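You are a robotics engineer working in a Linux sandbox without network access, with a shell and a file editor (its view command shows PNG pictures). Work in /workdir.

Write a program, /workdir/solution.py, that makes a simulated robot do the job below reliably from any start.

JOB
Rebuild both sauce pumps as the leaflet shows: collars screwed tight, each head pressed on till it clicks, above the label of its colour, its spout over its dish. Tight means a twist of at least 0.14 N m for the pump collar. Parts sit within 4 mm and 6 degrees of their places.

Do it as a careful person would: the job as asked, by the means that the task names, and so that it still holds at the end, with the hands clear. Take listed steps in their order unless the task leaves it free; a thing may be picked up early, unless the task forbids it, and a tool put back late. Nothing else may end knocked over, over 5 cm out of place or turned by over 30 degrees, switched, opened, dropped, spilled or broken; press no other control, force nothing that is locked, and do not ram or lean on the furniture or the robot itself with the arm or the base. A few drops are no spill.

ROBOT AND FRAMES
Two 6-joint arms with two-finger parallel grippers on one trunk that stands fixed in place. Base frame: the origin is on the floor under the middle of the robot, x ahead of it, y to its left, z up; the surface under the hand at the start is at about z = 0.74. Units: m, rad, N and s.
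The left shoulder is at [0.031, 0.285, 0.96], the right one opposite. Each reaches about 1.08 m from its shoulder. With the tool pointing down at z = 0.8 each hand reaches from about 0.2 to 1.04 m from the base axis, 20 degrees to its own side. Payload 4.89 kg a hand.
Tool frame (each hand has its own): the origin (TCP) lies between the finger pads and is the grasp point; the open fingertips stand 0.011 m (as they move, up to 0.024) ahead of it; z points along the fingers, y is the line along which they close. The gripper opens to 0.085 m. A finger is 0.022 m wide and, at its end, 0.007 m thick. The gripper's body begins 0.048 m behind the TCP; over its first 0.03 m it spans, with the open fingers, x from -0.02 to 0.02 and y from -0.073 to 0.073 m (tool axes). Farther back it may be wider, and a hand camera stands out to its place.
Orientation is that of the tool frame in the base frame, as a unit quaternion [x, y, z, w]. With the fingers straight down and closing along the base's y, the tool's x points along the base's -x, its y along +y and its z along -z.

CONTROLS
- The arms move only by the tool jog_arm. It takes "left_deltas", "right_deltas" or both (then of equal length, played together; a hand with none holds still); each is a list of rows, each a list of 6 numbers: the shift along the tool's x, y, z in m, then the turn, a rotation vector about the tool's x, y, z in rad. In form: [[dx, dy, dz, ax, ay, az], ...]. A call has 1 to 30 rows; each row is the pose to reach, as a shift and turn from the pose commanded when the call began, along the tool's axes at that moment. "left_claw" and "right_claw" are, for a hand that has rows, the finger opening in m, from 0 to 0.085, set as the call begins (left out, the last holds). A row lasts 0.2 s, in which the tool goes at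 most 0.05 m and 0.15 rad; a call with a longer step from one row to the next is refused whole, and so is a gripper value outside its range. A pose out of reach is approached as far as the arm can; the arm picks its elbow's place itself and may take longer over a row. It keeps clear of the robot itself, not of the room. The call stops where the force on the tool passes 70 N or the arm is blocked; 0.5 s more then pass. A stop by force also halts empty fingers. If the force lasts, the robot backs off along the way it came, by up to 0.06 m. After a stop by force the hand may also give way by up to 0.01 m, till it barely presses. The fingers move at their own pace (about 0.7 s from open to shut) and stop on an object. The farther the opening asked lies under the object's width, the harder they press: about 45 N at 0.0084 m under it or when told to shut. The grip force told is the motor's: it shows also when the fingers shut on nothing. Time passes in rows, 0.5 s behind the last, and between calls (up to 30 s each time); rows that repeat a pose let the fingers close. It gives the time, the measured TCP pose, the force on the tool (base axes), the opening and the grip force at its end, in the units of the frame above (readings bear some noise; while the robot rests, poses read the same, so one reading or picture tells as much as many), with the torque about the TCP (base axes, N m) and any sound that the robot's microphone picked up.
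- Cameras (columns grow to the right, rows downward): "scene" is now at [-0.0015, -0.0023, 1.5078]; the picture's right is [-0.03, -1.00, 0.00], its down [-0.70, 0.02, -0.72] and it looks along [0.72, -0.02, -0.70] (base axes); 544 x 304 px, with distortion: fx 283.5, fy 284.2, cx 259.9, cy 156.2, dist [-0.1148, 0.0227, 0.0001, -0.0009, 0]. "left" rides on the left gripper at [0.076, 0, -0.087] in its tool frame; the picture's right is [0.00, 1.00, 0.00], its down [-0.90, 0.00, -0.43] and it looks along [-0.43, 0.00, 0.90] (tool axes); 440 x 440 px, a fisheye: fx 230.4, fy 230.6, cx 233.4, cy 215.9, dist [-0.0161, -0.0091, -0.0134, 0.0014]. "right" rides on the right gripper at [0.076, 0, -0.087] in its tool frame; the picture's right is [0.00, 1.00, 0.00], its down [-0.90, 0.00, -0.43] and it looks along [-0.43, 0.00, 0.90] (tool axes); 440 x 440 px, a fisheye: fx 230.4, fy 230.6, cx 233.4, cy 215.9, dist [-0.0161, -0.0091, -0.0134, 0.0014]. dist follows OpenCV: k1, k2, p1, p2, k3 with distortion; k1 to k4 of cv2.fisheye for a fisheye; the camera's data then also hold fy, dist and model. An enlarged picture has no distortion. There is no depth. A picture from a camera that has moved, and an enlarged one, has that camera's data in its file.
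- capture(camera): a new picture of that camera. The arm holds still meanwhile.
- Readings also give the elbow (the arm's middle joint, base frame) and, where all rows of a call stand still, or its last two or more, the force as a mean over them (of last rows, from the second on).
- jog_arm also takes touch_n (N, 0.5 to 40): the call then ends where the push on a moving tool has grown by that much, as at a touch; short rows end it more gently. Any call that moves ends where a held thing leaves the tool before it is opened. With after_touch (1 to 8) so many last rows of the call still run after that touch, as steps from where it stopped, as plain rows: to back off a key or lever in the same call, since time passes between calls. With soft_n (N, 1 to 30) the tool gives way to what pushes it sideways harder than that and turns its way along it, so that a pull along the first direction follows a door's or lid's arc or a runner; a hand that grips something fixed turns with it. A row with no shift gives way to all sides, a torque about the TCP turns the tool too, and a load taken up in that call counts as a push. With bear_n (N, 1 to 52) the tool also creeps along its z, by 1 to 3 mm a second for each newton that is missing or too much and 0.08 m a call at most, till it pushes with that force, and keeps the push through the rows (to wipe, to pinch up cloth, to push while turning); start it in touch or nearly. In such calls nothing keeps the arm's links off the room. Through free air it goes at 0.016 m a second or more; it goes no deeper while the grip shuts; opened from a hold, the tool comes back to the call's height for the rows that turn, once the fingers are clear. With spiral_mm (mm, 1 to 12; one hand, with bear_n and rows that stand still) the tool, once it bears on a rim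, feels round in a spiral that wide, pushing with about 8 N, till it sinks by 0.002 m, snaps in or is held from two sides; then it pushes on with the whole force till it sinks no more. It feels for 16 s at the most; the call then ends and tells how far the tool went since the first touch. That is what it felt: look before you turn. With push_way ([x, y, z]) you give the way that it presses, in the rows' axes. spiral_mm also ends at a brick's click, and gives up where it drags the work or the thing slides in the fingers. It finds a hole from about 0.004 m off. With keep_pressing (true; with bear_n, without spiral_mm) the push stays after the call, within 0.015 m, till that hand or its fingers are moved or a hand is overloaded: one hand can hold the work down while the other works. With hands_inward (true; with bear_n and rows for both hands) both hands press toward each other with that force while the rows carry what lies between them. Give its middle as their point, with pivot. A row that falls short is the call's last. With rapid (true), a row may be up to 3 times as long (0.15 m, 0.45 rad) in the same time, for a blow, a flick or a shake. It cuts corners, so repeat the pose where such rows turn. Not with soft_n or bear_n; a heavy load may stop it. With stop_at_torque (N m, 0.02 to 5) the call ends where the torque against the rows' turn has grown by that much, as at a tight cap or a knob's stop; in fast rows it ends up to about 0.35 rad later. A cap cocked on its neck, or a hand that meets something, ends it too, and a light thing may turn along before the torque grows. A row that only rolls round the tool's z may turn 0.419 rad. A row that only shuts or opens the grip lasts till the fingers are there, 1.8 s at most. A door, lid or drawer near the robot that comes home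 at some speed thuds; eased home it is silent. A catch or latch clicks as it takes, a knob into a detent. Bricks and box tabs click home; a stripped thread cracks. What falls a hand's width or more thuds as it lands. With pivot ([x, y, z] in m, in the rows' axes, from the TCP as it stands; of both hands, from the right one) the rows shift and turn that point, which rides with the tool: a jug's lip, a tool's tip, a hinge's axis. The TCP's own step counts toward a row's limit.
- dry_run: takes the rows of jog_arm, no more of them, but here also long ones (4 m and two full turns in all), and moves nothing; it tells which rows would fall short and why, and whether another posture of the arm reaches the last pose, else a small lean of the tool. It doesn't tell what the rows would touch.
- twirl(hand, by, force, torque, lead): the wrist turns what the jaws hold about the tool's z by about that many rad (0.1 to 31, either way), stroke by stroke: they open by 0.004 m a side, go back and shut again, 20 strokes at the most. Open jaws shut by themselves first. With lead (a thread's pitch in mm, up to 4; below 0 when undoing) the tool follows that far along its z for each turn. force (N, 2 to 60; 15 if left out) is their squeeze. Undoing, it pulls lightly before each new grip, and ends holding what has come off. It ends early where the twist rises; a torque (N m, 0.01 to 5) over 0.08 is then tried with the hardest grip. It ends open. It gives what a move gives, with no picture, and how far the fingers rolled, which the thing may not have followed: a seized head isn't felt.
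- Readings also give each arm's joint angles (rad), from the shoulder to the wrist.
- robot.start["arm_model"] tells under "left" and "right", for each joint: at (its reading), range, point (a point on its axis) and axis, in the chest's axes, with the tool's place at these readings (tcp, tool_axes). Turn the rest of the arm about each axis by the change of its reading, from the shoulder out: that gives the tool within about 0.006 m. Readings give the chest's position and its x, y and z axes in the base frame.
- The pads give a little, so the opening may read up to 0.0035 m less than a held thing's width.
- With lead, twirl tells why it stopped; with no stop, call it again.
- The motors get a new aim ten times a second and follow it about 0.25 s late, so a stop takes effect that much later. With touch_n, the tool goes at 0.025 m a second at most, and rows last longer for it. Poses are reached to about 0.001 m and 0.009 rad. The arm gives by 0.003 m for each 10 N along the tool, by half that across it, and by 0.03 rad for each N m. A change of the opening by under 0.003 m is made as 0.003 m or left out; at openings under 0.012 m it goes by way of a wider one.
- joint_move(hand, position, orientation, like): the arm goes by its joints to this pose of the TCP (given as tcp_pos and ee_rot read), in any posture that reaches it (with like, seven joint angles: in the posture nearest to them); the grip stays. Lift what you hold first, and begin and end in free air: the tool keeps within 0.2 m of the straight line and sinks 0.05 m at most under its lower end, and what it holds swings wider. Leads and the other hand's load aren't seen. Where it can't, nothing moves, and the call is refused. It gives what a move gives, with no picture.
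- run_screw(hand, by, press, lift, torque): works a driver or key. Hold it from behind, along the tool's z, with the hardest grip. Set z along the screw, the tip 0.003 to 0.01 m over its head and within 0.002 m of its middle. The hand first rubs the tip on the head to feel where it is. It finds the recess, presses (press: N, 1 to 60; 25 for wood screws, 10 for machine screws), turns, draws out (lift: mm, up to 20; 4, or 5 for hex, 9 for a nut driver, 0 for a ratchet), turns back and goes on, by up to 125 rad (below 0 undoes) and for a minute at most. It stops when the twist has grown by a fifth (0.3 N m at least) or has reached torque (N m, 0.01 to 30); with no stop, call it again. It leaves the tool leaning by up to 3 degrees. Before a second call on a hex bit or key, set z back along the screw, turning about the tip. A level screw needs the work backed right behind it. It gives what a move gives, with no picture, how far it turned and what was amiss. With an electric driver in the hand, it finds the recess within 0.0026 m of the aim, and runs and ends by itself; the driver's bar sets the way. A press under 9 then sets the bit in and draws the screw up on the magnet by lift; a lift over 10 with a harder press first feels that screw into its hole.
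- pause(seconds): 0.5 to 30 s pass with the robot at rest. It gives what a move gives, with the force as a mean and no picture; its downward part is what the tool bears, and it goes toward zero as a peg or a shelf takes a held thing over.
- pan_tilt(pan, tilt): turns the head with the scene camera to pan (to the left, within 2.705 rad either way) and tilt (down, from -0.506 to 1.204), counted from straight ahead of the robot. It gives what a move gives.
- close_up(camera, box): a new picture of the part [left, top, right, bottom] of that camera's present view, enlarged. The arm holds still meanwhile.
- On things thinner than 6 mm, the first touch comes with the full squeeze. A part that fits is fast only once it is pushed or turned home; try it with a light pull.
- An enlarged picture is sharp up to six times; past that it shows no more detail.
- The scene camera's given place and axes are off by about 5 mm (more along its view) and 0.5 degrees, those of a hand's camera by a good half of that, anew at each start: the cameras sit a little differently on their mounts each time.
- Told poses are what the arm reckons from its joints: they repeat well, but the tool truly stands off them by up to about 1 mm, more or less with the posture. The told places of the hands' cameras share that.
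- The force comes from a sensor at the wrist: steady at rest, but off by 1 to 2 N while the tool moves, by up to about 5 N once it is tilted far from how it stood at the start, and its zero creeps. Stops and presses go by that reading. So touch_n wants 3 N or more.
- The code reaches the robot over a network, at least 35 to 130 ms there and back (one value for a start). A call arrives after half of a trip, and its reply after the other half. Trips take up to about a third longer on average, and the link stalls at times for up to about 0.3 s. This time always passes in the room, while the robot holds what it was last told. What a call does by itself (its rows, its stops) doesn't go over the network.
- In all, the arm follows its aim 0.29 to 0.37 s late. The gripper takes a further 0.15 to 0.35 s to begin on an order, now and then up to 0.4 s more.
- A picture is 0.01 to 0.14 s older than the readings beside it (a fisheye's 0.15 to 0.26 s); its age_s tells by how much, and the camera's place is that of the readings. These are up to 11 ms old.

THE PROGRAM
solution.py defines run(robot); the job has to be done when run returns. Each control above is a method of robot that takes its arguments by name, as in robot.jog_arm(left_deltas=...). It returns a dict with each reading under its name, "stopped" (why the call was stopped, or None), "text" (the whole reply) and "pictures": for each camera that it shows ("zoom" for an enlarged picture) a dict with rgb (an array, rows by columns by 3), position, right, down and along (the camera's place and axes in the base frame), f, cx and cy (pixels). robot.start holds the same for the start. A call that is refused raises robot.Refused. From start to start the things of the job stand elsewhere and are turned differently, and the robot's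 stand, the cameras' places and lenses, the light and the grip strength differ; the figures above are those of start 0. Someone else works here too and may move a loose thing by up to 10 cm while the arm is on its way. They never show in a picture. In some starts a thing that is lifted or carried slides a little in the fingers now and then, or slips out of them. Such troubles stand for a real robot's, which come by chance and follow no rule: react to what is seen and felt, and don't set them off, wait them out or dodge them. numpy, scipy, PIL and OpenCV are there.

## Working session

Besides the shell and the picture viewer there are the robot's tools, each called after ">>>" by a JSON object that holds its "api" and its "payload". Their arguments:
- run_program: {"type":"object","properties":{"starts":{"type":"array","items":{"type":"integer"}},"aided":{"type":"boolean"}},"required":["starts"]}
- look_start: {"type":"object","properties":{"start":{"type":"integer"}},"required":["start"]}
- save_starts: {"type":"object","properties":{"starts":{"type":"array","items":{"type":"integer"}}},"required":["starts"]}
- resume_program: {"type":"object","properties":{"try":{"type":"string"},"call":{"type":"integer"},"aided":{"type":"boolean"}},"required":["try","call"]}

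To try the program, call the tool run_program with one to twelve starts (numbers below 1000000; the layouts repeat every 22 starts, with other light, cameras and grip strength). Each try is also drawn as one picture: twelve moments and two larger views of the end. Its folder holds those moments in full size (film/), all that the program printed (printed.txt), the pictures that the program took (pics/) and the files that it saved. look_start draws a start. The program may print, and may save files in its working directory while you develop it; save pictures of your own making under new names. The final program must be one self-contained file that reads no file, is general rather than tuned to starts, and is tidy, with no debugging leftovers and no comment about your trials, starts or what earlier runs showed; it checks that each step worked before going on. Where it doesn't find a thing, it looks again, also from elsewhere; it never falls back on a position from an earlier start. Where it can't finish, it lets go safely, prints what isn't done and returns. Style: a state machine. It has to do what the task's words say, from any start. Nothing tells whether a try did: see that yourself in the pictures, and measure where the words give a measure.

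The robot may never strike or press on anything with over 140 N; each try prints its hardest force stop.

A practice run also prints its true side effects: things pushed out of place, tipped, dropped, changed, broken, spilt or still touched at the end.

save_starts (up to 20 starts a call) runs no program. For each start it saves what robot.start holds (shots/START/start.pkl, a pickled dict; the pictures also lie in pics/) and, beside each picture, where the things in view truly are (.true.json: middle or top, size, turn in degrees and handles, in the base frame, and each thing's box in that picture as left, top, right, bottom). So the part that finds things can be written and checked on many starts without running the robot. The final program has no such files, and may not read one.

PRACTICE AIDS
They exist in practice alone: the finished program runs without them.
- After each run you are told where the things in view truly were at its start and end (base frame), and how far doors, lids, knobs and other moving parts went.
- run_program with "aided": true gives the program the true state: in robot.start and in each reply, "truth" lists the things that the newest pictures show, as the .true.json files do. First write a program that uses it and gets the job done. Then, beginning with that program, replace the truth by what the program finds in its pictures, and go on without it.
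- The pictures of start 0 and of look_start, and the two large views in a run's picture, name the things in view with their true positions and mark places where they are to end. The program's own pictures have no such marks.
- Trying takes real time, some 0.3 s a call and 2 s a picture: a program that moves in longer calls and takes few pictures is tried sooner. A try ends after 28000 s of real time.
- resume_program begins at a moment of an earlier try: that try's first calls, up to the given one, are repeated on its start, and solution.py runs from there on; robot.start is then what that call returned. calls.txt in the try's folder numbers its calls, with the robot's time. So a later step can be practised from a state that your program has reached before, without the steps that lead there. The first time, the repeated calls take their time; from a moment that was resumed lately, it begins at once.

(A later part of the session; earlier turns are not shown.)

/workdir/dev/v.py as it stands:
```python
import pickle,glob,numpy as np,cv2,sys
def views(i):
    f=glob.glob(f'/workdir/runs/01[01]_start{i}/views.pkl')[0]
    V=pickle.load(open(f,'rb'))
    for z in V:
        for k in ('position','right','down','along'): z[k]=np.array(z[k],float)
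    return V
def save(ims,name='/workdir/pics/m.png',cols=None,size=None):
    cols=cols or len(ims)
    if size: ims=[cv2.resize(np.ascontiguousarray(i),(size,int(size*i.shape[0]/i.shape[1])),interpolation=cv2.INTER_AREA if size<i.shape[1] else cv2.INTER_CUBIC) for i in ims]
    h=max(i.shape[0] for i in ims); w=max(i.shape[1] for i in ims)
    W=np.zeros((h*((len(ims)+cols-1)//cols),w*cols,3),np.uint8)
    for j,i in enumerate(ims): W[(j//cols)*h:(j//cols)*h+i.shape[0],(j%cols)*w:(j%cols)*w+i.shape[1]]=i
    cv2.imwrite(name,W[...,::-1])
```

```bash
cd /workdir && cat src/f_search.py
```

```text
# ---------------------------------------------------------------------------------------------
# Searching the table
# ---------------------------------------------------------------------------------------------

CHANNELS = ("edge 0", "edge 45", "edge 90", "edge 135", "blue", "dark", "light", "red", "wiry", "spot", "glint")
CELL, LAYER = 2 * MM, 4 * MM


class Overhead:
    """A view redrawn as seen straight down from its eye, with one value per channel and cell."""

    def __init__(self, view):
        corners = np.array([(u, v, view.focal) for u in (0, 440) for v in (0, 440)]) - [*view.centre, 0]
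        rays = corners @ view.camera[:3, :3].T
        self.eye, self.height = view.eye, view.eye[2] - TABLE
        ground = view.eye[:2] + np.clip(rays[:, :2] / np.maximum(-rays[:, 2:], 1e-6), -1.6, 1.6) * self.height
        self.low = ground.min(axis=0)
        xs, ys = (np.arange(low, high, CELL / 2) for low, high in zip(self.low, ground.max(axis=0)))
        points = np.stack(np.broadcast_arrays(xs[:, None], ys[None], TABLE), axis=-1)
        smooth = 0.3 * CELL * view.focal / self.height
        image = view.sample(cv2.GaussianBlur(view.image, (0, 0), smooth), points)
        valid = view.covers(points) & ~self._blocked(view, points)
        warmth = image[..., 0] - image[..., 2]
        blue = np.median(image[valid & (warmth < np.percentile(warmth[valid], 5) + 0.2)], axis=0)
        warmth, brightness = warmth - (blue[0] - blue[2]), image.mean(axis=2) - blue.mean()
        gx, gy = np.gradient(cv2.GaussianBlur(image, (0, 0), 0.7), axis=(0, 1))
        power = (gx ** 2 + gy ** 2).sum(axis=2)
        ridge = power / (cv2.dilate(power, np.ones((3, 3))) + 0.03 ** 2)
        cos, sin = (cv2.GaussianBlur(part.sum(axis=2) * ridge / (power + 1e-9), (0, 0), 1.1) * 1.8
                    for part in (gy ** 2 - gx ** 2, -2 * gx * gy))
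        ground_colour = cv2.medianBlur((image * 45).astype(np.uint8), 35) / np.float32(45)
        neutral = np.minimum(ramp(warmth, 0.1, 0.28), ramp(warmth, 0.95, 0.7))
        channels = [cos, sin, -cos, -sin, ramp(warmth, 0.2, 0.1), np.minimum(neutral, ramp(brightness, 0.0, -0.2)),
                    np.minimum(neutral, ramp(brightness, -0.2, 0.05)), ramp(warmth, 0.6, 0.9),
                    ramp(cv2.GaussianBlur(np.minimum(np.sqrt(power), 0.12), (0, 0), 2.5), 0.02, 0.07),
                    ramp(length(cv2.GaussianBlur(image, (0, 0), 2) - ground_colour), 0.05, 0.2),
                    ramp(cv2.dilate(brightness - cv2.medianBlur(brightness, 5), np.ones((5, 5))), 0.04, 0.16)]
        self.values = (np.clip(np.dstack(channels), -1, 1) * 100 * valid[..., None]).astype(np.int8)
        self.valid = valid.astype(np.int8)

    @staticmethod
    def _blocked(view, points):
        coarse = points[::6, ::6]
        hidden = view.blockers.grown(2 * MM).hide(view.eye, coarse.reshape(-1, 3)).reshape(coarse.shape[:2])
        return np.kron(hidden, np.ones((6, 6), bool))[:points.shape[0], :points.shape[1]]

    def cells(self, axis, coordinates, height):
        """Which of the coordinates, at a height over the table, fall on which rows or columns."""
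        spread = (coordinates - self.eye[axis]) * self.height / max(self.height - height, 1e-3)
        index = np.rint((self.eye[axis] + spread - self.low[axis]) / (CELL / 2)).astype(int)
        inside = np.flatnonzero((index >= 0) & (index < self.valid.shape[axis]))
        return (slice(inside[0], inside[-1] + 1) if len(inside) else slice(0, 0)), index[inside]


def ramp(values, low, high):
    return np.clip((values - low) * (2 / (high - low)) - 1, -1, 1)


class Search:
    """Finds things in a set of views: templates on stacked layers propose, edge fits decide."""

    def __init__(self, views, low, high):
        self.views, self.overheads = views, [Overhead(view) for view in views]
        self.xs, self.ys = (np.arange(a, b, CELL) for a, b in zip(low, high))
        self.layers = {}

    def layer(self, level):
        if level not in self.layers:
            total = np.zeros((len(self.xs), len(self.ys), len(CHANNELS)), np.int16)
            count = np.zeros(total.shape[:2], np.int16)
            for overhead in self.overheads:
                (rows, i), (columns, j) = overhead.cells(0, self.xs, level * LAYER), overhead.cells(1, self.ys, level * LAYER)
                total[rows, columns] += overhead.values[i][:, j]
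                count[rows, columns] += overhead.valid[i][:, j]
            self.layers[level] = np.moveaxis((total / (count[..., None] + np.float32(0.2))).astype(np.int8), 2, 0).copy()
        return self.layers[level]

    def marks(self, shape, rest):
        """Points of a resting shape that show from above: colour marks, then level edges with their bearings."""
        above = View({"rgb": np.zeros((440, 440, 3)), "f": 2000, "cx": 220, "cy": 220}, lift(3.0) @ POINTING_DOWN)
        _, points, tangents, _ = above.outline(shape, rest, NOTHING)
        level = np.abs(tangents[:, 2]) < 0.4
        stride = 1 + level.sum() // 90
        coloured = [(point, CHANNELS.index(name)) for name, points in shape.colours.items() for point in place(rest, points)]
        return coloured, points[level][::stride], np.arctan2(tangents[level, 1], tangents[level, 0])[::stride]

    def footprint(self, clouds, margin):
        """The cells that lie under any of the clouds of points, grown or shrunk by a margin."""
        mask = np.zeros((len(self.xs), len(self.ys)), np.uint8)
        for cloud in clouds:
            cells = (cloud[:, 1::-1] - (self.ys[0], self.xs[0])) / CELL
            cv2.fillConvexPoly(mask, cv2.convexHull(cells.astype(np.int32)), 1)
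        return (cv2.dilate if margin > 0 else cv2.erode)(mask, np.ones((1 + 2 * round(abs(margin) / CELL),) * 2)) > 0

    def propose(self, kind, rest, period, allowed, number):
        """The best few poses for one way of resting, by trying marks on ever fewer candidates."""
        coloured, points, bearings = self.marks(kind.shape, rest)
        anchor, anchor_channel = coloured[0]
        stride = 2 if kind.radius > 0.075 else 1
        likely = allowed & (self.layer(round(anchor[2] / LAYER))[anchor_channel] > (-30 if period else -101))
        i, j = (index * stride for index in np.nonzero(likely[::stride, ::stride]))
        headings = np.linspace(0, period, max(1, round(period * kind.radius / (1.5 * CELL * stride))), endpoint=False)
        i, j, k = np.repeat(i, len(headings)), np.repeat(j, len(headings)), np.tile(np.arange(len(headings)), len(i))
        marks = [(point, np.full(len(headings), channel), 0.3 / len(coloured)) for point, channel in coloured]
        marks += [(point, np.rint((bearing + headings) / (math.pi / 4)).astype(int) % 4, 0.7 / len(points))
                  for point, bearing in zip(points, bearings)]
        merit = np.zeros(len(i), np.float32)
        for done, index in enumerate(np.random.default_rng(0).permutation(len(marks)), 1):
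            point, channels, weight = marks[index]
            offset = np.rint(np.exp(1j * headings) * complex(*(point - anchor)[:2]) / CELL)
            values = self.layer(round(point[2] / LAYER))
            rows = np.clip(i + offset.real.astype(int)[k], 0, len(self.xs) - 1)
            columns = np.clip(j + offset.imag.astype(int)[k], 0, len(self.ys) - 1)
            merit += values[channels[k], rows, columns] * np.float32(weight / 100)
            if done % 8 == 0 and len(merit) > 4000:
                keep = np.argpartition(-merit, len(merit) // 4)[:len(merit) // 4]
                i, j, k, merit = i[keep], j[keep], k[keep], merit[keep]
        found = []
        while len(found) < number and len(merit):
            best = merit.argmax()
            found.append((float(merit[best]), pose((self.xs[i[best]], self.ys[j[best]], TABLE)) @ turn_z(headings[k[best]])
                          @ pose((-anchor[0], -anchor[1], 0)) @ rest))
            keep = (np.hypot(i - i[best], j - j[best]) > 5 * stride) | (np.abs(wrap(headings[k] - headings[k[best]], max(period, QUARTER))) > 0.5)
            i, j, k, merit = i[keep], j[keep], k[keep], merit[keep]
        return found

    def table_top(self):
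        """The outline of the blue table top."""
        blue = cv2.morphologyEx((self.layer(0)[CHANNELS.index("blue")] > 30).astype(np.uint8), cv2.MORPH_OPEN, np.ones((7, 7)))
        labels = cv2.connectedComponents(blue)[1]
        sizes = np.bincount(labels[labels > 0])
        cells = cv2.convexHull(np.argwhere(sizes[labels] > sizes.max() / 10).astype(np.int32))[:, 0]
        return cells * CELL + (self.xs[0], self.ys[0])

    def find(self, kind, known, number, top):
        """Up to that many things of a kind, best first, that take no known thing's place."""
        racks = [thing for thing in known if "rack" in thing.kind.name]
        large = [thing.skin() for thing in known if thing.kind.radius > 0.075 and thing not in racks]
        free = self.footprint([top], 0.025) & ~self.footprint(large, -0.008)
        levels = [(0.0, free), (RACK_HEIGHT, free & self.footprint([rack.skin() for rack in racks], 0.04))]
        candidates, found = [], []
        for rest, period in kind.rests:
            proposals = []
            for height, allowed in levels:
                things = [Thing(kind, at, merit) for merit, at in self.propose(kind, lift(height) @ rest, period, allowed, 20)]
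                proposals += [thing for thing in things if is_borne(thing, racks, top) and fits_in(thing, known)][:2 + number]
            for thing in proposals:
                merit = thing.score
                views = [view for view in self.views if view.covers(thing.skin()[::7]).mean() > 0.3]
                fit = locate(thing, views, known, 3 * MM)
                candidates.append(Thing(kind, fit.pose, (fit.score + merit) / 2))
                candidates[-1].parts = (fit.score, merit)
            found = []
            for thing in sorted(candidates, key=lambda thing: -thing.score):
                if len(found) < number and fits_in(thing, known + found):
                    found.append(thing)
            if len(found) == number and found[-1].score > kind.sure + 0.08:
                break
        return found


def inset(outline, point):
    """How far a point lies inside an outline."""
    return cv2.pointPolygonTest(outline.astype(np.float32), (float(point[0]), float(point[1])), True)


def is_borne(thing, racks, top):
    """Whether a thing is on the table, at the height for its standing on a rack or beside it."""
    if inset(top, thing.centre()) < -5 * MM:
        return False
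    skin = thing.skin()
    low = skin[skin[:, 2] < skin[:, 2].min() + 2 * MM]
    over = np.mean([(np.abs(local(rack.pose, low)[:, :2]) < RACK_PLATE + 2 * MM).all(axis=1) for rack in racks] or [0], axis=-1).max()
    return over > 0.05 if low[0, 2] > TABLE + RACK_HEIGHT / 2 else over < 0.7


def fits_in(thing, others):
    """Whether a thing would stand there without running through the others."""
    near = solids_of(others, thing.centre(), thing.kind.radius)
    return (near.distance(place(thing.pose, thing.shape.core)) < 0).mean() < 0.08


def locate(thing, views, others, play):
    """Fit a thing that rests on something to the views, from near its known pose."""
    kind, centre = thing.kind, thing.centre()
    spin = 0.0 if kind.period == ROUND and lean(thing.pose) < 0.5 else min(0.15, 1.5 * play / kind.radius)
    pivot = pose((centre[0], centre[1], thing.solids().bottom()))
    around = solids_of([other for other in others if other is not thing], centre, kind.radius + 0.1)
    return Fit(kind.shape, thing.pose, views, (play, play, 1.5 * MM, kind.sway, kind.sway, spin), pivot, around, 2 * play)
```

```bash
cd /workdir && cat src/g_plan.py
```

```text
# ---------------------------------------------------------------------------------------------
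# How the parts are held and where they go
# ---------------------------------------------------------------------------------------------

class Grip(NamedTuple):
    """A place to hold a thing, in millimetres: the point between the pads, the width there, how
    far the fingertips pass that point, and the directions that the hand may face."""
    point: tuple
    width: float
    bite: float
    spins: tuple = tuple(np.arange(24) * FULL / 24)
    cost: float = 0.0


ACROSS_Y, ACROSS_X = (0.0, HALF), (QUARTER, -QUARTER)
HEAD_GRIPS = [Grip((0, 0, 38), 40, 7), Grip((0, 0, 41.5), 40, 5, cost=0.3)]
GRIPS = {
    "stand": [Grip((0, y, 94), 20, 12, ACROSS_X) for y in (10, 36, 62)]
    + [Grip((x, y, 94), 9, 12, ACROSS_Y, 0.3) for x in (-56, -36, 36, 56) for y in (-26.5, 98.5)]
    + [Grip((x, y, 94), 10, 12, ACROSS_X, 0.3) for x in (-107, 107) for y in (15, 45)],
    "dish": [Grip((0, 0, 15), 52, 9)],
    "lid": [Grip((0, 0, 19.5), 48, 6.5, ACROSS_Y)] + [Grip((0, y, 19.5), 40, 6.5, ACROSS_X, 1.5) for y in (-21.5, 21.5)],
    "barrel": [Grip((0, 0, 110), 30, 12), Grip((0, 0, 114), 30, 8, cost=0.15)],
    "ball": [Grip((0, 0, 8), 16, 5.5)],
    "spring": [Grip((0, 0, 41), 22.5, 9)],
    "piston": [Grip((0, 0, 75), 12, 13)],
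    "collar": [Grip((0, 0, 10.5), 42, 7)],
    "red head": HEAD_GRIPS,
    "cream head": HEAD_GRIPS,
}
FINGER_ROOM = 12 * MM
STAND_OFF = 0.05
RIM = 143 * MM


class Grasp:
    """A tool pose in a thing's frame: a grip, turned about the thing's axis and pitched about the closing line."""

    def __init__(self, kind, grip, spin, pitch, bite, slide):
        self.kind, self.pitch, self.width = kind, pitch, grip.width * MM
        self.opening = self.width + FINGER_ROOM
        self.pivot = pose(np.multiply(grip.point, MM)) @ turn_z(spin)
        self.tool = self.pivot @ turn_y(pitch) @ POINTING_DOWN @ pose((slide * MM, 0, bite * MM - fingertips(self.width)))
        self.cost = grip.cost + 1.6 * abs(pitch) + 0.05 * abs(slide) + 0.1 * (grip.bite - bite)

    def fits(self):
        """Whether the fingers meet the thing with their pads alone."""
        skin = local(self.tool, self.kind.shape.skin)
        return gripper(self.opening).gap(skin, 2 * MM) > 1.5 * MM and gripper(self.width + 2 * MM).gap(skin, 2 * MM) > 0.2 * MM


@functools.lru_cache(maxsize=None)
def grasps(kind):
    pitches = [0.0] + [sign * pitch for pitch in (0.17, 0.35, 0.52, 0.7, 0.87, 1.05) for sign in (1, -1)]
    if len(kind.rests) > 1:
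        pitches += [sign * pitch for pitch in (1.3, 1.57, 1.9, 2.2) for sign in (1, -1)]
    found = [Grasp(kind, grip, spin, pitch, bite, slide) for grip in GRIPS[kind.name] for spin in grip.spins for pitch in pitches
             for bite, slide in [(grip.bite, 0), (grip.bite, 5), (grip.bite, -5), (4, 6), (4, -6)][:5 if pitch else 1]]
    return sorted(found, key=lambda grasp: grasp.cost)


class Seat:
    """Where a part belongs on the stand, in millimetres.

    The entry is the height at which the part comes in from above. The guide is the seat whose
    part shows the way in; without one the stand does.
    """

    def __init__(self, step, name, side, y, height, entry, guide=None):
        self.step, self.kind, self.side, self.guide = step, KINDS[name], side, guide
        self.offset = pose(np.array([56 * side, y, height]) * MM)
        self.height, self.entry = TABLE + height * MM, TABLE + entry * MM
        self.part, self.fastened = None, False

    def __str__(self):
        return f"{self.kind.name} of the {'brava' if self.side > 0 else 'alioli'} pump"


def pump_seats(side):
    """One pump's seats, numbered by the leaflet's steps."""
    lid = Seat(3, "lid", side, 36, 98, 105)
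    barrel = Seat(4, "barrel", side, 36, 21, 124, lid)
    piston = Seat(7, "piston", side, 36, 95, 143, barrel)
    return [Seat(2, "dish", side, -66.5, 12, 105), lid, barrel, Seat(5, "ball", side, 36, 27, 143, barrel),
            Seat(6, "spring", side, 36, 45, 143, barrel), piston, Seat(8, "collar", side, 36, 138, 184, piston),
            Seat(9, "red head" if side > 0 else "cream head", side, 36, 170, 184, piston)]


class World:
    """What is known of the table top and the things on it."""

    def __init__(self):
        self.things, self.top = [], None
        self.seats = sorted(pump_seats(-1) + pump_seats(1), key=lambda seat: seat.step)

    @property
    def stand(self):
        return next(thing for thing in self.things if thing.kind.name == "stand")

    def seated(self):
        return [seat.part for seat in self.seats if seat.part]

    def loose(self):
        return [thing for thing in self.things if thing.kind.name in GRIPS and thing not in [self.stand, *self.seated()]]

    def others(self, *without):
        return [thing for thing in self.things if thing not in without]

    def cloud(self, *without):
        return np.concatenate([thing.skin() for thing in self.others(*without)] + [np.zeros((0, 3))])

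    def move_stand(self, at):
        change = at @ inverse(self.stand.pose)
        for thing in [self.stand, *self.seated()]:
            thing.pose = change @ thing.pose


# ---------------------------------------------------------------------------------------------
# Planning
# ---------------------------------------------------------------------------------------------

class Plan(NamedTuple):
    """Take a thing from where it is to a goal pose: in a seat, or else on the table."""
    cost: float
    thing: Thing
    hand: str
    grasp: Grasp
    goal: np.ndarray
    seat: Seat = None


def backed(tool, distance=STAND_OFF):
    return tool @ lift(-distance)


def at_height(at, height):
    return lift(height - at[2, 3]) @ at


def headings(kind, period):
    return [turn_z(angle) for angle in np.arange(0, FULL - 0.01, period or FULL / 24)]


def let_go_height(seat, goal, tool, width):
    """The seat's height, unless the fingers have to stop above the barrel's rim."""
    if seat.guide is None or seat.guide.kind.name != "barrel":
        return seat.height
    return max(seat.height, TABLE + RIM + 2 * MM + goal[2, 3] - gripper(width).moved(tool).bottom())


class Planner:
    """Chooses grasps, places and routes that the arms can reach and that keep clear of things."""

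    def __init__(self, world, arms):
        self.world, self.arms = world, arms

    def gap(self, hand, tool, body, cloud, limit):
        return (body.moved(tool) + self.arms[hand].links(tool)).gap(cloud, limit)

    def crowding(self, hand, tools, opening, cloud):
        """A cost for passing near things; infinite for touching them."""
        gap = 8 * MM
        for tool in tools:
            gap = min(gap, self.gap(hand, tool, gripper(opening) + CAMERA_BODY, cloud, gap))
            if gap < 1.4 * MM:
                return math.inf
        return 1.5 * (1 - gap / (8 * MM)) ** 2

    def stop_cost(self, hand, grasp, tool, floor, rise, cloud):
        """The cost of standing at a tool pose and of leaving it, both straight up and backwards."""
        if tool[2, 2] > -0.4:
            return math.inf
        cost = max(self.arms[hand].strain(at) for at in (tool, backed(tool), lift(rise) @ tool))
        if cost == math.inf or (gripper(grasp.width) + CAMERA_BODY).moved(tool).bottom() < floor + MM or not grasp.fits:
            return math.inf
        tools = [tool, backed(tool, STAND_OFF / 2), backed(tool), lift(rise / 2) @ tool, lift(rise) @ tool]
        return cost + 0.5 * max(0.0, 0.8 + tool[2, 2]) + self.crowding(hand, tools, grasp.opening, cloud)

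    def picker(self, thing, ignored=()):
        """A remembering cost function for the ways to take hold of a thing."""
        floor = thing.solids().bottom()
        cloud = self.world.cloud(thing, *ignored)
        cloud = cloud[cloud[:, 2] > floor + 2 * MM]
        around = solids_of(self.world.others(thing, *ignored), thing.centre(), 0.15)

        @functools.lru_cache(maxsize=None)
        def cost(hand, grasp):
            tool = thing.pose @ grasp.tool
            total = self.stop_cost(hand, grasp, tool, floor, 0.035, cloud)
            if total < math.inf:
                total += 2 * around.hide((backed(tool) @ CAMERA)[:3, 3], thing.skin()[::25] + 3 * MM * UP).mean()
            return grasp.cost + total
        return cost

    def carry(self, thing, picker, goals, seat=None, steepest=math.pi, bound=math.inf):
        """The cheapest way to take a thing to one of the goal poses."""
        cloud, known, best = self.world.cloud(thing), {}, None
        for grasp in grasps(thing.kind):
            if grasp.cost + 0.2 >= bound:
                break
            for hand in HANDS if abs(grasp.pitch) <= steepest else ():
                for goal in goals if picker(hand, grasp) + 0.1 < bound else ():
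                    tool = goal @ grasp.tool
                    key = hand, (np.round(tool, 4) + 0.0).tobytes()
                    if key not in known:
                        drop = let_go_height(seat, goal, tool, grasp.width) - goal[2, 3] if seat else 0.0
                        rise = seat.entry + 0.012 - goal[2, 3] - drop if seat else 0.035
                        known[key] = self.stop_cost(hand, grasp, lift(drop) @ tool, TABLE, rise, cloud)
                    if picker(hand, grasp) + known[key] < bound:
                        bound = picker(hand, grasp) + known[key]
                        best = Plan(bound, thing, hand, grasp, goal, seat)
        return best

    def to_seat(self, part, picker, seat, bound=math.inf):
        goals = [self.world.stand.pose @ seat.offset @ turn for turn in headings(part.kind, part.kind.period)]
        return self.carry(part, picker, goals, seat, 0.4 if seat.kind.name in ("dish", "collar") else 0.55, bound)

    def spots(self, part, keep_clear):
        """Free places on the table, the roomiest and most central first."""
        grid = np.array([(x, y) for x in np.arange(0.56, 0.95, 0.015) for y in np.arange(-0.62, 0.62, 0.015)])
        room = cKDTree(np.concatenate([self.world.cloud(part), *keep_clear])[:, :2]).query(grid)[0]
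        edge = np.array([inset(self.world.top, point) for point in grid])
        cost = (np.maximum(0.075 - room, 0) * 25 + np.maximum(0.07 - edge, 0) * 10 + np.abs(grid[:, 1]) * 1.5
                + np.maximum(grid[:, 0] - 0.7, 0) * 4)
        chosen = []
        for index in np.argsort(cost):
            if room[index] > 0.036 and edge[index] > 0.035 and all(length(grid[index] - spot) > 0.06 for spot in chosen):
                chosen.append(grid[index])
        return chosen[:14]

    def to_table(self, part, picker, keep_clear=(), seats=()):
        """Stand a part on the table, from where it can go to one of the seats; else lay it within easy reach."""
        cloud = np.concatenate([self.world.cloud(part), *keep_clear])
        standing = [turn for turn in headings(part.kind, ROUND)]
        lying = pose((*-part.centre()[:2], -part.solids().bottom())) @ part.pose
        lying = [turn_z(math.pi + angle - math.atan2(lying[1, 2], lying[0, 2])) @ lying for angle in (0, 0.5, -0.5, 1, -1)]
        for rests in [standing] + [lying] * (lean(part.pose) > 0.5):
            for spot in self.spots(part, keep_clear):
                goals = [goal for goal in (pose((*spot, TABLE)) @ rest for rest in rests)
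                         if part.shape.solids.moved(goal).gap(cloud, 0.012) >= 0.012
                         and inset(self.world.top, place(goal, part.kind.centre)) > 0.03]
                plan = self.carry(part, picker, goals)
                if plan and (rests is lying or not seats or self.leads_on(plan, seats)):
                    return plan
        return None

    def leads_on(self, plan, seats):
        part, before = plan.thing, plan.thing.pose
        part.pose = plan.goal
        picker = self.picker(part)
        onward = any(self.to_seat(part, picker, seat, 3.0) for seat in seats)
        part.pose = before
        return onward

    def covers(self, part):
        """The loose things that hang over a part."""
        lifted = [part.solids().moved(lift(height)).grown(-MM) for height in (0.01, 0.025, 0.04)]
        return [other for other in self.world.loose() if other is not part
                and min(solids.gap(other.skin(), MM) for solids in lifted) < 0]

    def clear_away(self, parts, keep_clear):
        for part in parts:
            plan = None if self.covers(part) else self.to_table(part, self.picker(part), keep_clear)
            if plan:
                return plan
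        covering = [other for part in parts for other in self.covers(part) if other not in parts]
        return self.clear_away(covering + parts, keep_clear) if covering else None

    def next_move(self, seats):
        """The best move towards filling one of the seats: direct, by way of the table, or clearing the way."""
        parts = [part for part in self.world.loose() if any(seat.kind is part.kind for seat in seats)]
        for part in parts:
            if part.kind.name == "spring" and part.pose[:3, 2] @ unit(part.centre() * (1, 1, 0)) > 0.3:
                part.pose = part.pose @ turned_about(part.kind.centre, turn_y(HALF))
        pickers = {part: self.picker(part) for part in parts if not self.covers(part)}
        best = None
        for (part, picker), seat in itertools.product(pickers.items(), seats):
            if seat.kind is part.kind:
                best = self.to_seat(part, picker, seat, best.cost if best else 4.0) or best
        for part, picker in pickers.items():
            best = best or self.to_table(part, picker, seats=[seat for seat in seats if seat.kind is part.kind])
        for part in parts:
            near = [other for other in self.world.loose() if other is not part
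                    and part.solids().gap(other.skin(), 0.1) < 0.1]
            near.sort(key=lambda other: (other not in self.covers(part), part.solids().gap(other.skin(), 0.1)))
            best = best or self.clear_away(near, [part.skin() + (dx, dy, 0) for dx in (-0.04, 0.04) for dy in (-0.04, 0.04)])
        return best

    def works_at(self, stand):
        """Whether some hand can point straight down at each dish and pump of a stand."""
        stops = [(side * 56 * MM, y * MM, z * MM) for side in (1, -1) for y, z in ((-66.5, 145), (36, 232))]
        return all(any(arm.strain(pose(point) @ POINTING_DOWN, 0.36) < math.inf for arm in self.arms.values())
                   for point in place(stand, stops))

    def stand_move(self):
        """The shortest slide that brings the stand within reach, or first the removal of a part in its way."""
        stand, loose = self.world.stand, self.world.loose()
        block = box((-112, 112), (-103, 103), (0, 105))
        fixed = self.world.cloud(stand, *loose, *self.world.seated())
        shifts = [np.array([x, y, 0.0]) for x in np.arange(-0.24, 0.01, 0.01) for y in np.arange(-0.2, 0.201, 0.01)]
        options = []
        for shift in [shift for shift in sorted(shifts, key=length) if self.works_at(pose(shift) @ stand.pose)][:160:2]:
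            swept = sum((block.moved(pose(shift * share) @ stand.pose) for share in (0.2, 0.4, 0.6, 0.8, 1)), NOTHING)
            if swept.gap(fixed, 0.01) >= min(0.01, block.moved(stand.pose).gap(fixed, 0.01)):
                blockers = [part for part in loose
                            if swept.gap(part.skin(), 0.012) < min(0.012, block.moved(stand.pose).gap(part.skin(), 0.012))]
                options.append((length(shift) + 0.03 * len(blockers), shift, swept, blockers))
        picker = self.picker(stand)
        for _, shift, swept, blockers in sorted(options, key=lambda option: option[0])[:12]:
            def pull_cost(hand, grasp):
                lever = np.cross(place(stand.pose, grasp.pivot[:3, 3] - (0, 0.02, 0)) - stand.pose[:3, 3], unit(shift))[2]
                return picker(hand, grasp) + 15 * abs(lever)
            plan = (self.clear_away(blockers, [swept.grown(0.02).skin(0.015)]) if blockers
                    else self.carry(stand, pull_cost, [pose(shift) @ stand.pose], steepest=0.75))
            if plan:
                return plan
        return None

    def is_clear(self, hand, path, body, cloud, margin):
        return (all(self.arms[hand].strain(tool, 0.2) < math.inf for tool in path)
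                and all(self.gap(hand, tool, body, cloud, margin) >= margin and body.moved(tool).bottom() > TABLE + margin
                        for tool in path))

    def route(self, hand, start, goal, body, cloud):
        """Corners of a way to the goal: straight if that is free, else up, across and down."""
        arm = self.arms[hand]
        ends = [min(4 * MM, self.gap(hand, end, body, cloud, 5 * MM) - MM, body.moved(end).bottom() - TABLE - MM)
                for end in (start, goal)]
        span = length(goal[:3, 3] - start[:3, 3]) + 0.1 * length(rotation_vector(inverse(start) @ goal))
        if self.is_clear(hand, arm.line(start, goal, 0.02), body, cloud, min(0.018, min(ends) + 0.08 * max(0.0, span - 0.03))):
            return [goal]
        for rise, pull in sorted(itertools.product(np.arange(0, 0.3, 0.03), (0, 0.04, 0.09, 0.16)), key=lambda via: via[0] + 2 * via[1]):
            height = max(start[2, 3], goal[2, 3]) + rise
            corners = []
            for end in (start, goal):
                inward = unit((arm.base - end[:3, 3]) * (1, 1, 0))
                corner = at_height(end, height)
                corners.append(pose(inward * pull) @ corner if arm.solve(corner)[2] < 0.8 else corner)
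            if (self.is_clear(hand, corners[:1] + arm.line(*corners, 0.03), body, cloud, 0.018)
                    and self.is_clear(hand, arm.line(start, corners[0], 0.015), body, cloud, ends[0])
                    and self.is_clear(hand, arm.line(corners[1], goal, 0.015)[:-1], body, cloud, ends[1])):
                return corners + [goal]
        return None
```

```bash
cd /workdir && cat dev/rig0.py dev/ex6.py && cat dev/mock.py && cat dev/lib.py && cat dev/det.py && ls runs dev
```

```text
import time,pickle
CAMERA_PITCH = math.asin(0.43)
MOUNT = pose((0.076,0,-0.087))@frame((0,0,0),(0,1,0),(-math.cos(CAMERA_PITCH),0,-0.43),(-0.43,0,math.cos(CAMERA_PITCH)))
class Rig0:
    def __init__(s,robot):
        s.robot=robot; s.reading=robot.start
        s.kin={h:Kinematics(robot.start['arm_model'][h],np.array(robot.start['chest position'])) for h in HANDS}
        s.aim={h:s.tool(h) for h in HANDS}; s.out=[]
    def tool(s,h):
        T=np.eye(4);T[:3,:3]=Rotation.from_quat(s.reading[h+'_ee_rot']).as_matrix();T[:3,3]=s.reading[h+'_tcp_pos'];return T
    def line(s,h,a,b,step,astep):
        k=s.kin[h]; sw=between(a[:3,2],b[:3,2]); tv=rotation_vector(sw)
        c=sw@a; c[:3,3]=b[:3,3]
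        j0=k.solve(a)[5]; roll=(k.solve(b)[5]-(j0+wrap(k.solve(c)[5]-j0)))*k.mirror[1]
        n=max(1,math.ceil(max(length(b[:3,3]-a[:3,3])/step,math.hypot(length(tv),roll)/astep)))
        out=[]
        for t in np.arange(1,n+1)/n:
            c=pose(turn=tv*t)@a@turn_z(roll*t); c[:3,3]=a[:3,3]*(1-t)+b[:3,3]*t; out.append(c)
        return out
    def move(s,goals,step=0.045,astep=0.14,hold=1,claw=None,**kw):
        P={h:s.line(h,s.aim[h],g,step,astep) for h,g in goals.items()}
        n=max(map(len,P.values()))+hold
        for i in range(0,n,30):
            a={}
            for h,p in P.items():
                p=(p+[p[-1]]*n)[i:min(n,i+30)]
                a[h+'_deltas']=[[float(v) for v in np.r_[d[:3,3],rotation_vector(d)]] for d in (inverse(s.aim[h])@q for q in p)]
                s.aim[h]=p[-1]
                if claw is not None: a[h+'_claw']=claw
            s.reading=s.robot.jog_arm(**a,**kw)
            if s.reading['stopped'] or 'reach' in s.reading['text']: print('!!',s.reading['stopped'],[l[:150] for l in s.reading['text'].split('\n') if 'reach' in l])
        return s.reading
    def err(s,h):
        d=inverse(s.aim[h])@s.tool(h); return np.round(d[:3,3]*1000,1),np.round(rotation_vector(d)*1000,1)
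    def zoom(s,h,P,rad,name,box=None):
        if box is None:
            p=local(s.tool(h)@MOUNT,P); c=s.robot.start['pictures'][h]
            r=math.hypot(p[0],p[1]); t=math.atan2(r,p[2]); u=np.array([c['cx'],c['cy']])+c['f']*t*p[:2]/(r+1e-9)
            w=c['f']*math.atan(rad/length(p))*0.9
            box=[float(np.clip(v,0,440)) for v in (u[0]-w,u[1]-w,u[0]+w,u[1]+w)]
        r=s.robot.close_up(camera=h,box=box)
        z=r['pictures']['zoom']; z.update(name=name,hand=h,box=box,tool=s.tool(h),opening=s.reading[h+'_grip_width'],truth=r.get('truth'))
        s.out.append(z)
def look_pose(target,distance,azimuth,slant,ahead=math.radians(15)):
    base=pose(target)@turn_z(azimuth)
    cam=place(base,[-distance*math.sin(slant),0,distance*math.cos(slant)])
    T=turn_z(azimuth)@turn_y(-(slant+ahead-CAMERA_PITCH))@POINTING_DOWN
    T[:3,3]=cam-T[:3,:3]@MOUNT[:3,3]
    return T
def run(robot):
    t0=time.time()
    g=Rig0(robot)
    def fingers():
        for h in HANDS:
            g.zoom(h,None,0,'fingerL',[85,235,205,355]); g.zoom(h,None,0,'fingerR',[260,235,380,355]); g.zoom(h,None,0,'fingers',[110,230,355,435])
    ys=[0.62,0.44,0.26,0.08]
    stops=[(0.69,0.39,10,y) for y in ys]+[(0.99,0.44,30,y) for y in ys[::-1]]
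    for i,(x,d,sl,y) in enumerate(stops):
        P={'left':np.array([x,y,0.74]),'right':np.array([x,y-0.70,0.74])}
        g.move({h:look_pose(P[h],d,0,math.radians(sl)) for h in HANDS},step=0.07,astep=0.25,rapid=True)
        for h in HANDS: g.zoom(h,P[h],0.21,'survey')
        if i==1: fingers()
    if ROLL:
        T=[t for z in g.out for t in z['truth'] if t['name'] in('drip dish','pump collar')]
        for h,sg in(('left',1),('right',-1)):
            o='right' if h=='left' else 'left'
            g.move({o:pose((0.55,-sg*0.6,1.1))@POINTING_DOWN},step=0.07,astep=0.25,rapid=True)
            t=min(T,key=lambda t:length(np.array(t['centre'][:2])-[0.62,sg*0.25]))
            c=np.array(t['centre'])+[0,0,0.008]
            g.move({h:pose((c[0],c[1],1.05))@POINTING_DOWN},step=0.07,astep=0.25,rapid=True)
            for z,yaws in((1.05,(0,-2.1,2.1)),(0.90,(2.1,0,-2.1))):
                for yaw in yaws:
                    g.move({h:pose((c[0],c[1],z))@turn_z(yaw)@POINTING_DOWN},step=0.07,astep=0.4,rapid=True,hold=2)
                    g.zoom(h,c,0.045,'roll '+t['name'])
            g.move({h:pose((c[0]-0.03,c[1]+0.09,0.95))@POINTING_DOWN},step=0.07,astep=0.4,rapid=True,hold=2)
            g.zoom(h,c,0.045,'roll '+t['name'])
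            g.move({h:pose((c[0]-0.03,c[1]-0.09,0.95))@POINTING_DOWN},step=0.07,astep=0.4,rapid=True,hold=2)
            g.zoom(h,c,0.045,'roll '+t['name'])
            g.move({h:pose((c[0],c[1],1.05))@POINTING_DOWN},step=0.07,astep=0.25,rapid=True)
            allt={(t['name'],tuple(t['centre'])):t for z in g.out for t in z['truth']}
            for t in sorted(allt.values(),key=lambda t:t['centre'][0]):
                c=np.array(t['centre'])
                if c[1]*sg<0 or (c[1]==0 and sg<0): continue
                rad=max(t['size'])*0.55+0.015
                dist=max(0.24,rad*2.0)
                d=c-g.kin[h].base; az=math.atan2(d[1],d[0])
                for sl in range(20,70,5):
                    L=look_pose(c,dist,az,math.radians(sl),math.radians(5))
                    L[2,3]=max(L[2,3],0.91)
                    if g.kin[h].reaches(L,0.4): break
                g.move({h:L},step=0.07,astep=0.3,rapid=True,hold=2)
                g.zoom(h,c,rad,'close '+t['name']); g.out[-1]['target']=t
            g.move({h:pose((0.6,sg*0.4,1.05))@POINTING_DOWN},step=0.07,astep=0.25,rapid=True)
    print('wall',round(time.time()-t0))
    pickle.dump(g.out,open('views.pkl','wb'))
from lib import *
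def arms_of(i=0):
    st=pickle.load(open(f'/workdir/shots/{i}/start.pkl','rb'))
    return {h:Arm(st['arm_model'][h],np.array(st['chest position'])) for h in HANDS}
def world_of(i):
    K=pickle.load(open(f'/workdir/dev/det_{i}.pkl','rb'))[1]; w=World(); w.things=[Thing(KINDS[n],T,s) for n,T,s in K]
    c=(w.things[2].pose[:2,3]+w.things[3].pose[:2,3])/2
    w.top=c+np.array([[-0.22,-0.65],[0.48,-0.65],[0.48,0.65],[-0.22,0.65]]); return w
PARK={h:pose((0.45,s*0.62,1.12))@POINTING_DOWN for h,s in (('left',1),('right',-1))}
def simulate(w,arms):
    P=Planner(w,arms); out=[]; at=dict(PARK); last=None
    for step in range(45):
        open_=[s for s in w.seats if not s.part]
        if not open_: return out,True
        t0=time.time()
        p=P.stand_move() if not w.seated() and not P.works_at(w.stand.pose) else P.next_move([s for s in open_ if s.step==open_[0].step])
        dt=time.time()-t0
        if not p: out.append('NOPLAN:'+open_[0].kind.name+('' if P.works_at(w.stand.pose) else '(stand)')); return out,False
        h,g,th=p.hand,p.grasp,p.thing; tag=''
        if last and last!=h:
            if not P.route(last,at[last],PARK[last],gripper(.06)+CAMERA_BODY,w.cloud()): tag+='!park'
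            at[last]=PARK[last]
        last=h; tool=th.pose@g.tool
        if not P.route(h,at[h],backed(tool),gripper(g.opening)+CAMERA_BODY,w.cloud()): tag+='!go'
        if th is w.stand:
            out.append('STAND%s%.0f/%.0f'%(h[0],*(p.goal[:2,3]-th.pose[:2,3])*1000)+'p%.0f'%math.degrees(g.pitch)+tag); w.move_stand(p.goal); at[h]=backed(p.goal@g.tool); continue
        hover=at_height(p.goal,p.seat.entry+0.012)@g.tool if p.seat else lift(.035)@p.goal@g.tool
        if not P.route(h,lift(.035)@tool,hover,gripper(g.width)+CAMERA_BODY+th.shape.solids.moved(inverse(g.tool)),w.cloud(th)): tag+='!carry'
        th.pose=p.goal; end=p.goal@g.tool
        if p.seat: p.seat.part=th; end=lift(let_go_height(p.seat,p.goal,end,g.width)-p.goal[2,3])@end
        at[h]=backed(end)
        out.append((th.kind.name[:4] if p.seat else '>'+th.kind.name[:4].upper())+h[0]+('%.0f'%math.degrees(g.pitch) if g.pitch else '')+tag+('(%.0fs)'%(time.time()-t0) if time.time()-t0>4 else ''))
    return out,False
if __name__=='__main__':
    arms=arms_of()
    for i in map(int,sys.argv[1:]):
        t0=time.time(); out,ok=simulate(world_of(i),arms); print(i,'OK' if ok else 'FAIL','%.0fs'%(time.time()-t0),' '.join(out),flush=True)
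import glob,sys,time,pickle
sys.path.insert(0,'/workdir/dev'); sys.path.insert(0,'/workdir')
from v import *
for _f in sorted(glob.glob('/workdir/src/*.py')): exec(compile(open(_f).read().replace('self.edges = np.concatenate(edges)','self.edges = np.concatenate(edges); self.groups = np.repeat(np.arange(len(edges)),[len(e) for e in edges])'),_f,'exec'))
np.set_printoptions(precision=2,suppress=True,linewidth=170)
def told(z):
    R=np.column_stack([z['right'],z['down'],z['along']]); U,_,Vt=np.linalg.svd(R); T=np.eye(4); T[:3,:3]=U@Vt; T[:3,3]=z['position']; return T
def draw(view,items,scale=1,around=None):
    im=np.clip(np.exp(view.image)-12,0,255).astype(np.uint8)
    im=cv2.resize(im,None,fx=scale,fy=scale,interpolation=cv2.INTER_CUBIC)
    for shape,at,col in items:
        rows,p,t,n=view.outline(shape,at,around or NOTHING)
        for u in view.project(p): cv2.circle(im,tuple(int(round(x*16)) for x in (u+0.5)*scale-0.5),int(16*0.9),col,-1,cv2.LINE_AA,4)
    return im
_CAL=pickle.load(open('/workdir/dev/calibf.pkl','rb'))
def E_of(i,h): p=_CAL[i,h]; return pose(p[:3]*MM,p[3:6]*1e-3)
def mount_of(V,h):
    M=np.array([inverse(z['tool'])@told(z) for z in V if z['hand']==h]); T=np.eye(4); T[:3,3]=M[:,:3,3].mean(0); T[:3,:3]=Rotation.from_matrix(M[:,:3,:3]).mean().as_matrix(); return T
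def cview(i,z): return View(z,told(z)@E_of(i,z['hand']))
def ortho(view,at,xr,yr,res,grid=5,gain=1):
    xs=np.arange(xr[0],xr[1],res); ys=np.arange(yr[1],yr[0],-res); X,Y=np.meshgrid(xs,ys)
    P=place(at,np.stack([X,Y,0*X],-1)*MM)
    im=np.clip((np.exp(view.sample(view.image,P))-12)*gain,0,255).astype(np.uint8); ov=im.copy()
    for k in range(int(np.ceil(xr[0]/grid)),int(xr[1]/grid)+1): c=int(round((k*grid-xr[0])/res)); cv2.line(ov,(c,0),(c,len(ys)),(255,255,0),1)
    for k in range(int(np.ceil(yr[0]/grid)),int(yr[1]/grid)+1): c=int(round((yr[1]-k*grid)/res)); cv2.line(ov,(0,c),(len(xs),c),(255,255,0),1)
    im=cv2.addWeighted(im,0.8,ov,0.2,0)
    for k in range(int(np.ceil(xr[0]/grid)),int(xr[1]/grid)+1):
        if k%2==0: cv2.putText(im,str(k*grid),(int((k*grid-xr[0])/res)-8,10),0,0.35,(255,0,0),1)
    for k in range(int(np.ceil(yr[0]/grid)),int(yr[1]/grid)+1):
        if k%2==0: cv2.putText(im,str(k*grid),(0,int((yr[1]-k*grid)/res)+3),0,0.35,(255,0,0),1)
    return im
import lay
def truth_of(i,V=None):
    out={}
    for t in lay.things(i)+[t for z in (V or views(i)) for t in z['truth']]:
        k=next((k for k in out if k[0]==t['name'] and length(np.subtract(k[1],t['centre']))<0.01),(t['name'],tuple(t['centre']))); out[k]=t
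    return list(out.values())

SH={'drip dish':(DISH,(0,0,8.5)),'pump lid':(LID,(0,0,13)),'pump barrel':(BARREL,(0,0,61)),'valve ball':(BALL,(0,0,8)),'pump spring':(SPRING,(0,0,25)),'pump piston':(PISTON,(0,0,44.5)),'pump collar':(COLLAR,(0,0,8.5)),'red pump head':(RED_HEAD,(0,-42,23)),'cream pump head':(CREAM_HEAD,(0,-42,23)),'twin pump stand':(STAND,(0,0,52.5))}
def true_pose(t):
    """only for upright things"""
    T=pose((*t['centre'][:2],t['foot_top_z'][0]))@turn_z(math.radians(t['yaw'])); c=SH[t['name']][1]
    return T@pose((-c[0]*MM,-c[1]*MM,0))
from lib import *
NAME={'drip dish':'dish','pump lid':'lid','pump barrel':'barrel','valve ball':'ball','pump spring':'spring','pump piston':'piston','pump collar':'collar','red pump head':'red head','cream pump head':'cream head','twin pump stand':'stand'}
def sviews(i,V):
    out=[]
    for z in V:
        if z['name']=='survey': v=cview(i,z); v.blockers=gripper(0.085).moved(z['tool']); out.append(v)
    return out
if __name__=='__main__':
  rng=[int(a) for a in sys.argv[1:]] or range(20)
  for i in rng:
    V=views(i); T=[t for t in truth_of(i,V) if t['name'] in NAME]; t0=time.time()
    S=Search(sviews(i,V),(0.5,-0.78),(1.3,0.78)); known=[]; rows=[]; top=S.table_top()
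    for n,k in KINDS.items():
        t1=time.time(); F=S.find(k,known,k.number+1,top); known+=F[:k.number]; s=''
        for q,f in enumerate(F):
            c=[t for t in T if NAME[t['name']]==n]; d=min([length(np.array(t['centre'])-f.centre()) for t in c] or [np.nan])*1000
            rows.append((i,n,q<k.number,d,f.score,*f.parts,*f.centre(),lean(f.pose),len(c)==k.number))
            s+=' %s%.2f(%.2f %.2f) d%.1f'%('' if q<k.number else '|| ',f.score,*f.parts,d)
        if len(rng)<3: print(n,s,'%.1fs'%(time.time()-t1))
    print(i,'time %.1f'%(time.time()-t0),len(S.layers),end='; ',flush=True)
    pickle.dump((rows,[(t.kind.name,t.pose,t.score) for t in known]),open(f'/workdir/dev/det_{i}.pkl','wb'))
dev:
base.py
calib.pkl
calib.py
calibf.pkl
det.py
det_0.pkl
det_1.pkl
det_10.pkl
det_11.pkl
det_12.pkl
det_13.pkl
det_14.pkl
det_15.pkl
det_16.pkl
det_17.pkl
det_18.pkl
det_19.pkl
det_2.pkl
det_3.pkl
det_4.pkl
det_5.pkl
det_6.pkl
det_7.pkl
det_8.pkl
det_9.pkl
detall.sh
detsum.py
dims.py
ex1.py
ex2.py
ex3.py
ex4.py
ex5.py
ex6.py
lib.py
mock.py
mont.py
ortho.py
reach.py
rig0.py
showdet.py
t1.py
t2.py
t3.py
t4.py
v.py

runs:
002_start1
003_start0
004_start1
005_start1
006_start1
007_start1
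008_start1
009_start1
009_start2
009_start5
009_start6
010_start0
010_start1
010_start2
010_start3
010_start4
010_start5
010_start6
010_start7
010_start8
010_start9
011_start10
011_start11
011_start12
011_start13
011_start14
011_start15
011_start16
011_start17
011_start18
011_start19
```

```bash
cd /workdir && (OMP_NUM_THREADS=1 timeout 550 python3 dev/mock.py 10 11 12 13 14 > /tmp/m1.txt 2>&1 & OMP_NUM_THREADS=1 timeout 550 python3 dev/mock.py 15 16 17 18 19 6 > /tmp/m2.txt 2>&1; wait); cat /tmp/m1.txt /tmp/m2.txt | cut -c1-600
```

```text
10 OK 15s STANDr-90/-10p0 dishl dishr-10(5s) lidl lidr barrr barrl balll ballr-10 sprir spril-10 pistr >PISTl60 pistl collr colll-20 red r creal10
11 OK 8s STANDr-20/-10p0 dishl dishr-10 lidr lidl-20 barrr barrl-30 ballr balll-10 spril-10 >SPRIr-50 sprir pistr pistr collr >CREAl colll-10 red r crear-10
12 OK 15s >DISHl STANDr-100/0p0 dishl >DISHl-20(6s) dishr lidr lidl-20 barrl barrr balll ballr-10 spril >SPRIr-40 sprir-10 pistr pistl-10 collr collr-10 creal red r-10
13 OK 21s >BARRl >COLLl STANDl-100/20p0 dishl(6s) dishl-10(6s) lidr lidl-10 barrl barrl balll balll spril >SPRIr-50 spril pistl pistr-10 colll colll-20 creal red r-10
14 OK 7s >DISHr STANDr-70/-10p0 dishr dishr10 lidr lidl-30 barrl-10 barrr-30 ballr ballr-10 sprir sprir-10 pistr pistr-20 collr collr-20 red r-10 creal-10
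15 OK 11s >RED l STANDl-80/30p0 dishr dishr10 lidr lidl barrr barrl-20 ballr balll-20 spril-10 >SPRIr50 spril-10 pistl pistr-30 colll colll-20 creal red l-10
16 OK 12s >DISHl-10 STANDr-120/-10p0 dishl dishl-10 lidr lidl barrr barrr balll ballr-20 sprir sprir-20 pistr pistl collr >COLLl-40 collr red r creal-20
17 OK 8s >DISHl STANDr-40/50p-10 dishr dishr lidr lidl-10 barrr-10 barrl-10 ballr balll sprir-10 spril-10 pistr pistl10 colll collr-10 red r-10 creal-10
18 OK 8s >DISHl STANDl-120/10p0 dishr dishl10 lidr lidl barrl barrl-10 balll ballr-10 spril sprir-10 pistl-10 pistr-30 colll collr-10 red r creal-10
19 OK 13s >DISHl STANDr-110/-10p0 dishl dishr10 lidr lidl barrr barrl-20 balll ballr-10 sprir sprir-10 pistl pistr-10 colll collr red r creal-10
6 OK 5s STANDl-40/-10p0 dishr dishr lidl lidr-10 barrl barrr balll ballr sprir-20 spril-30 pistl pistr colll collr-20 red r10 creal-20
```

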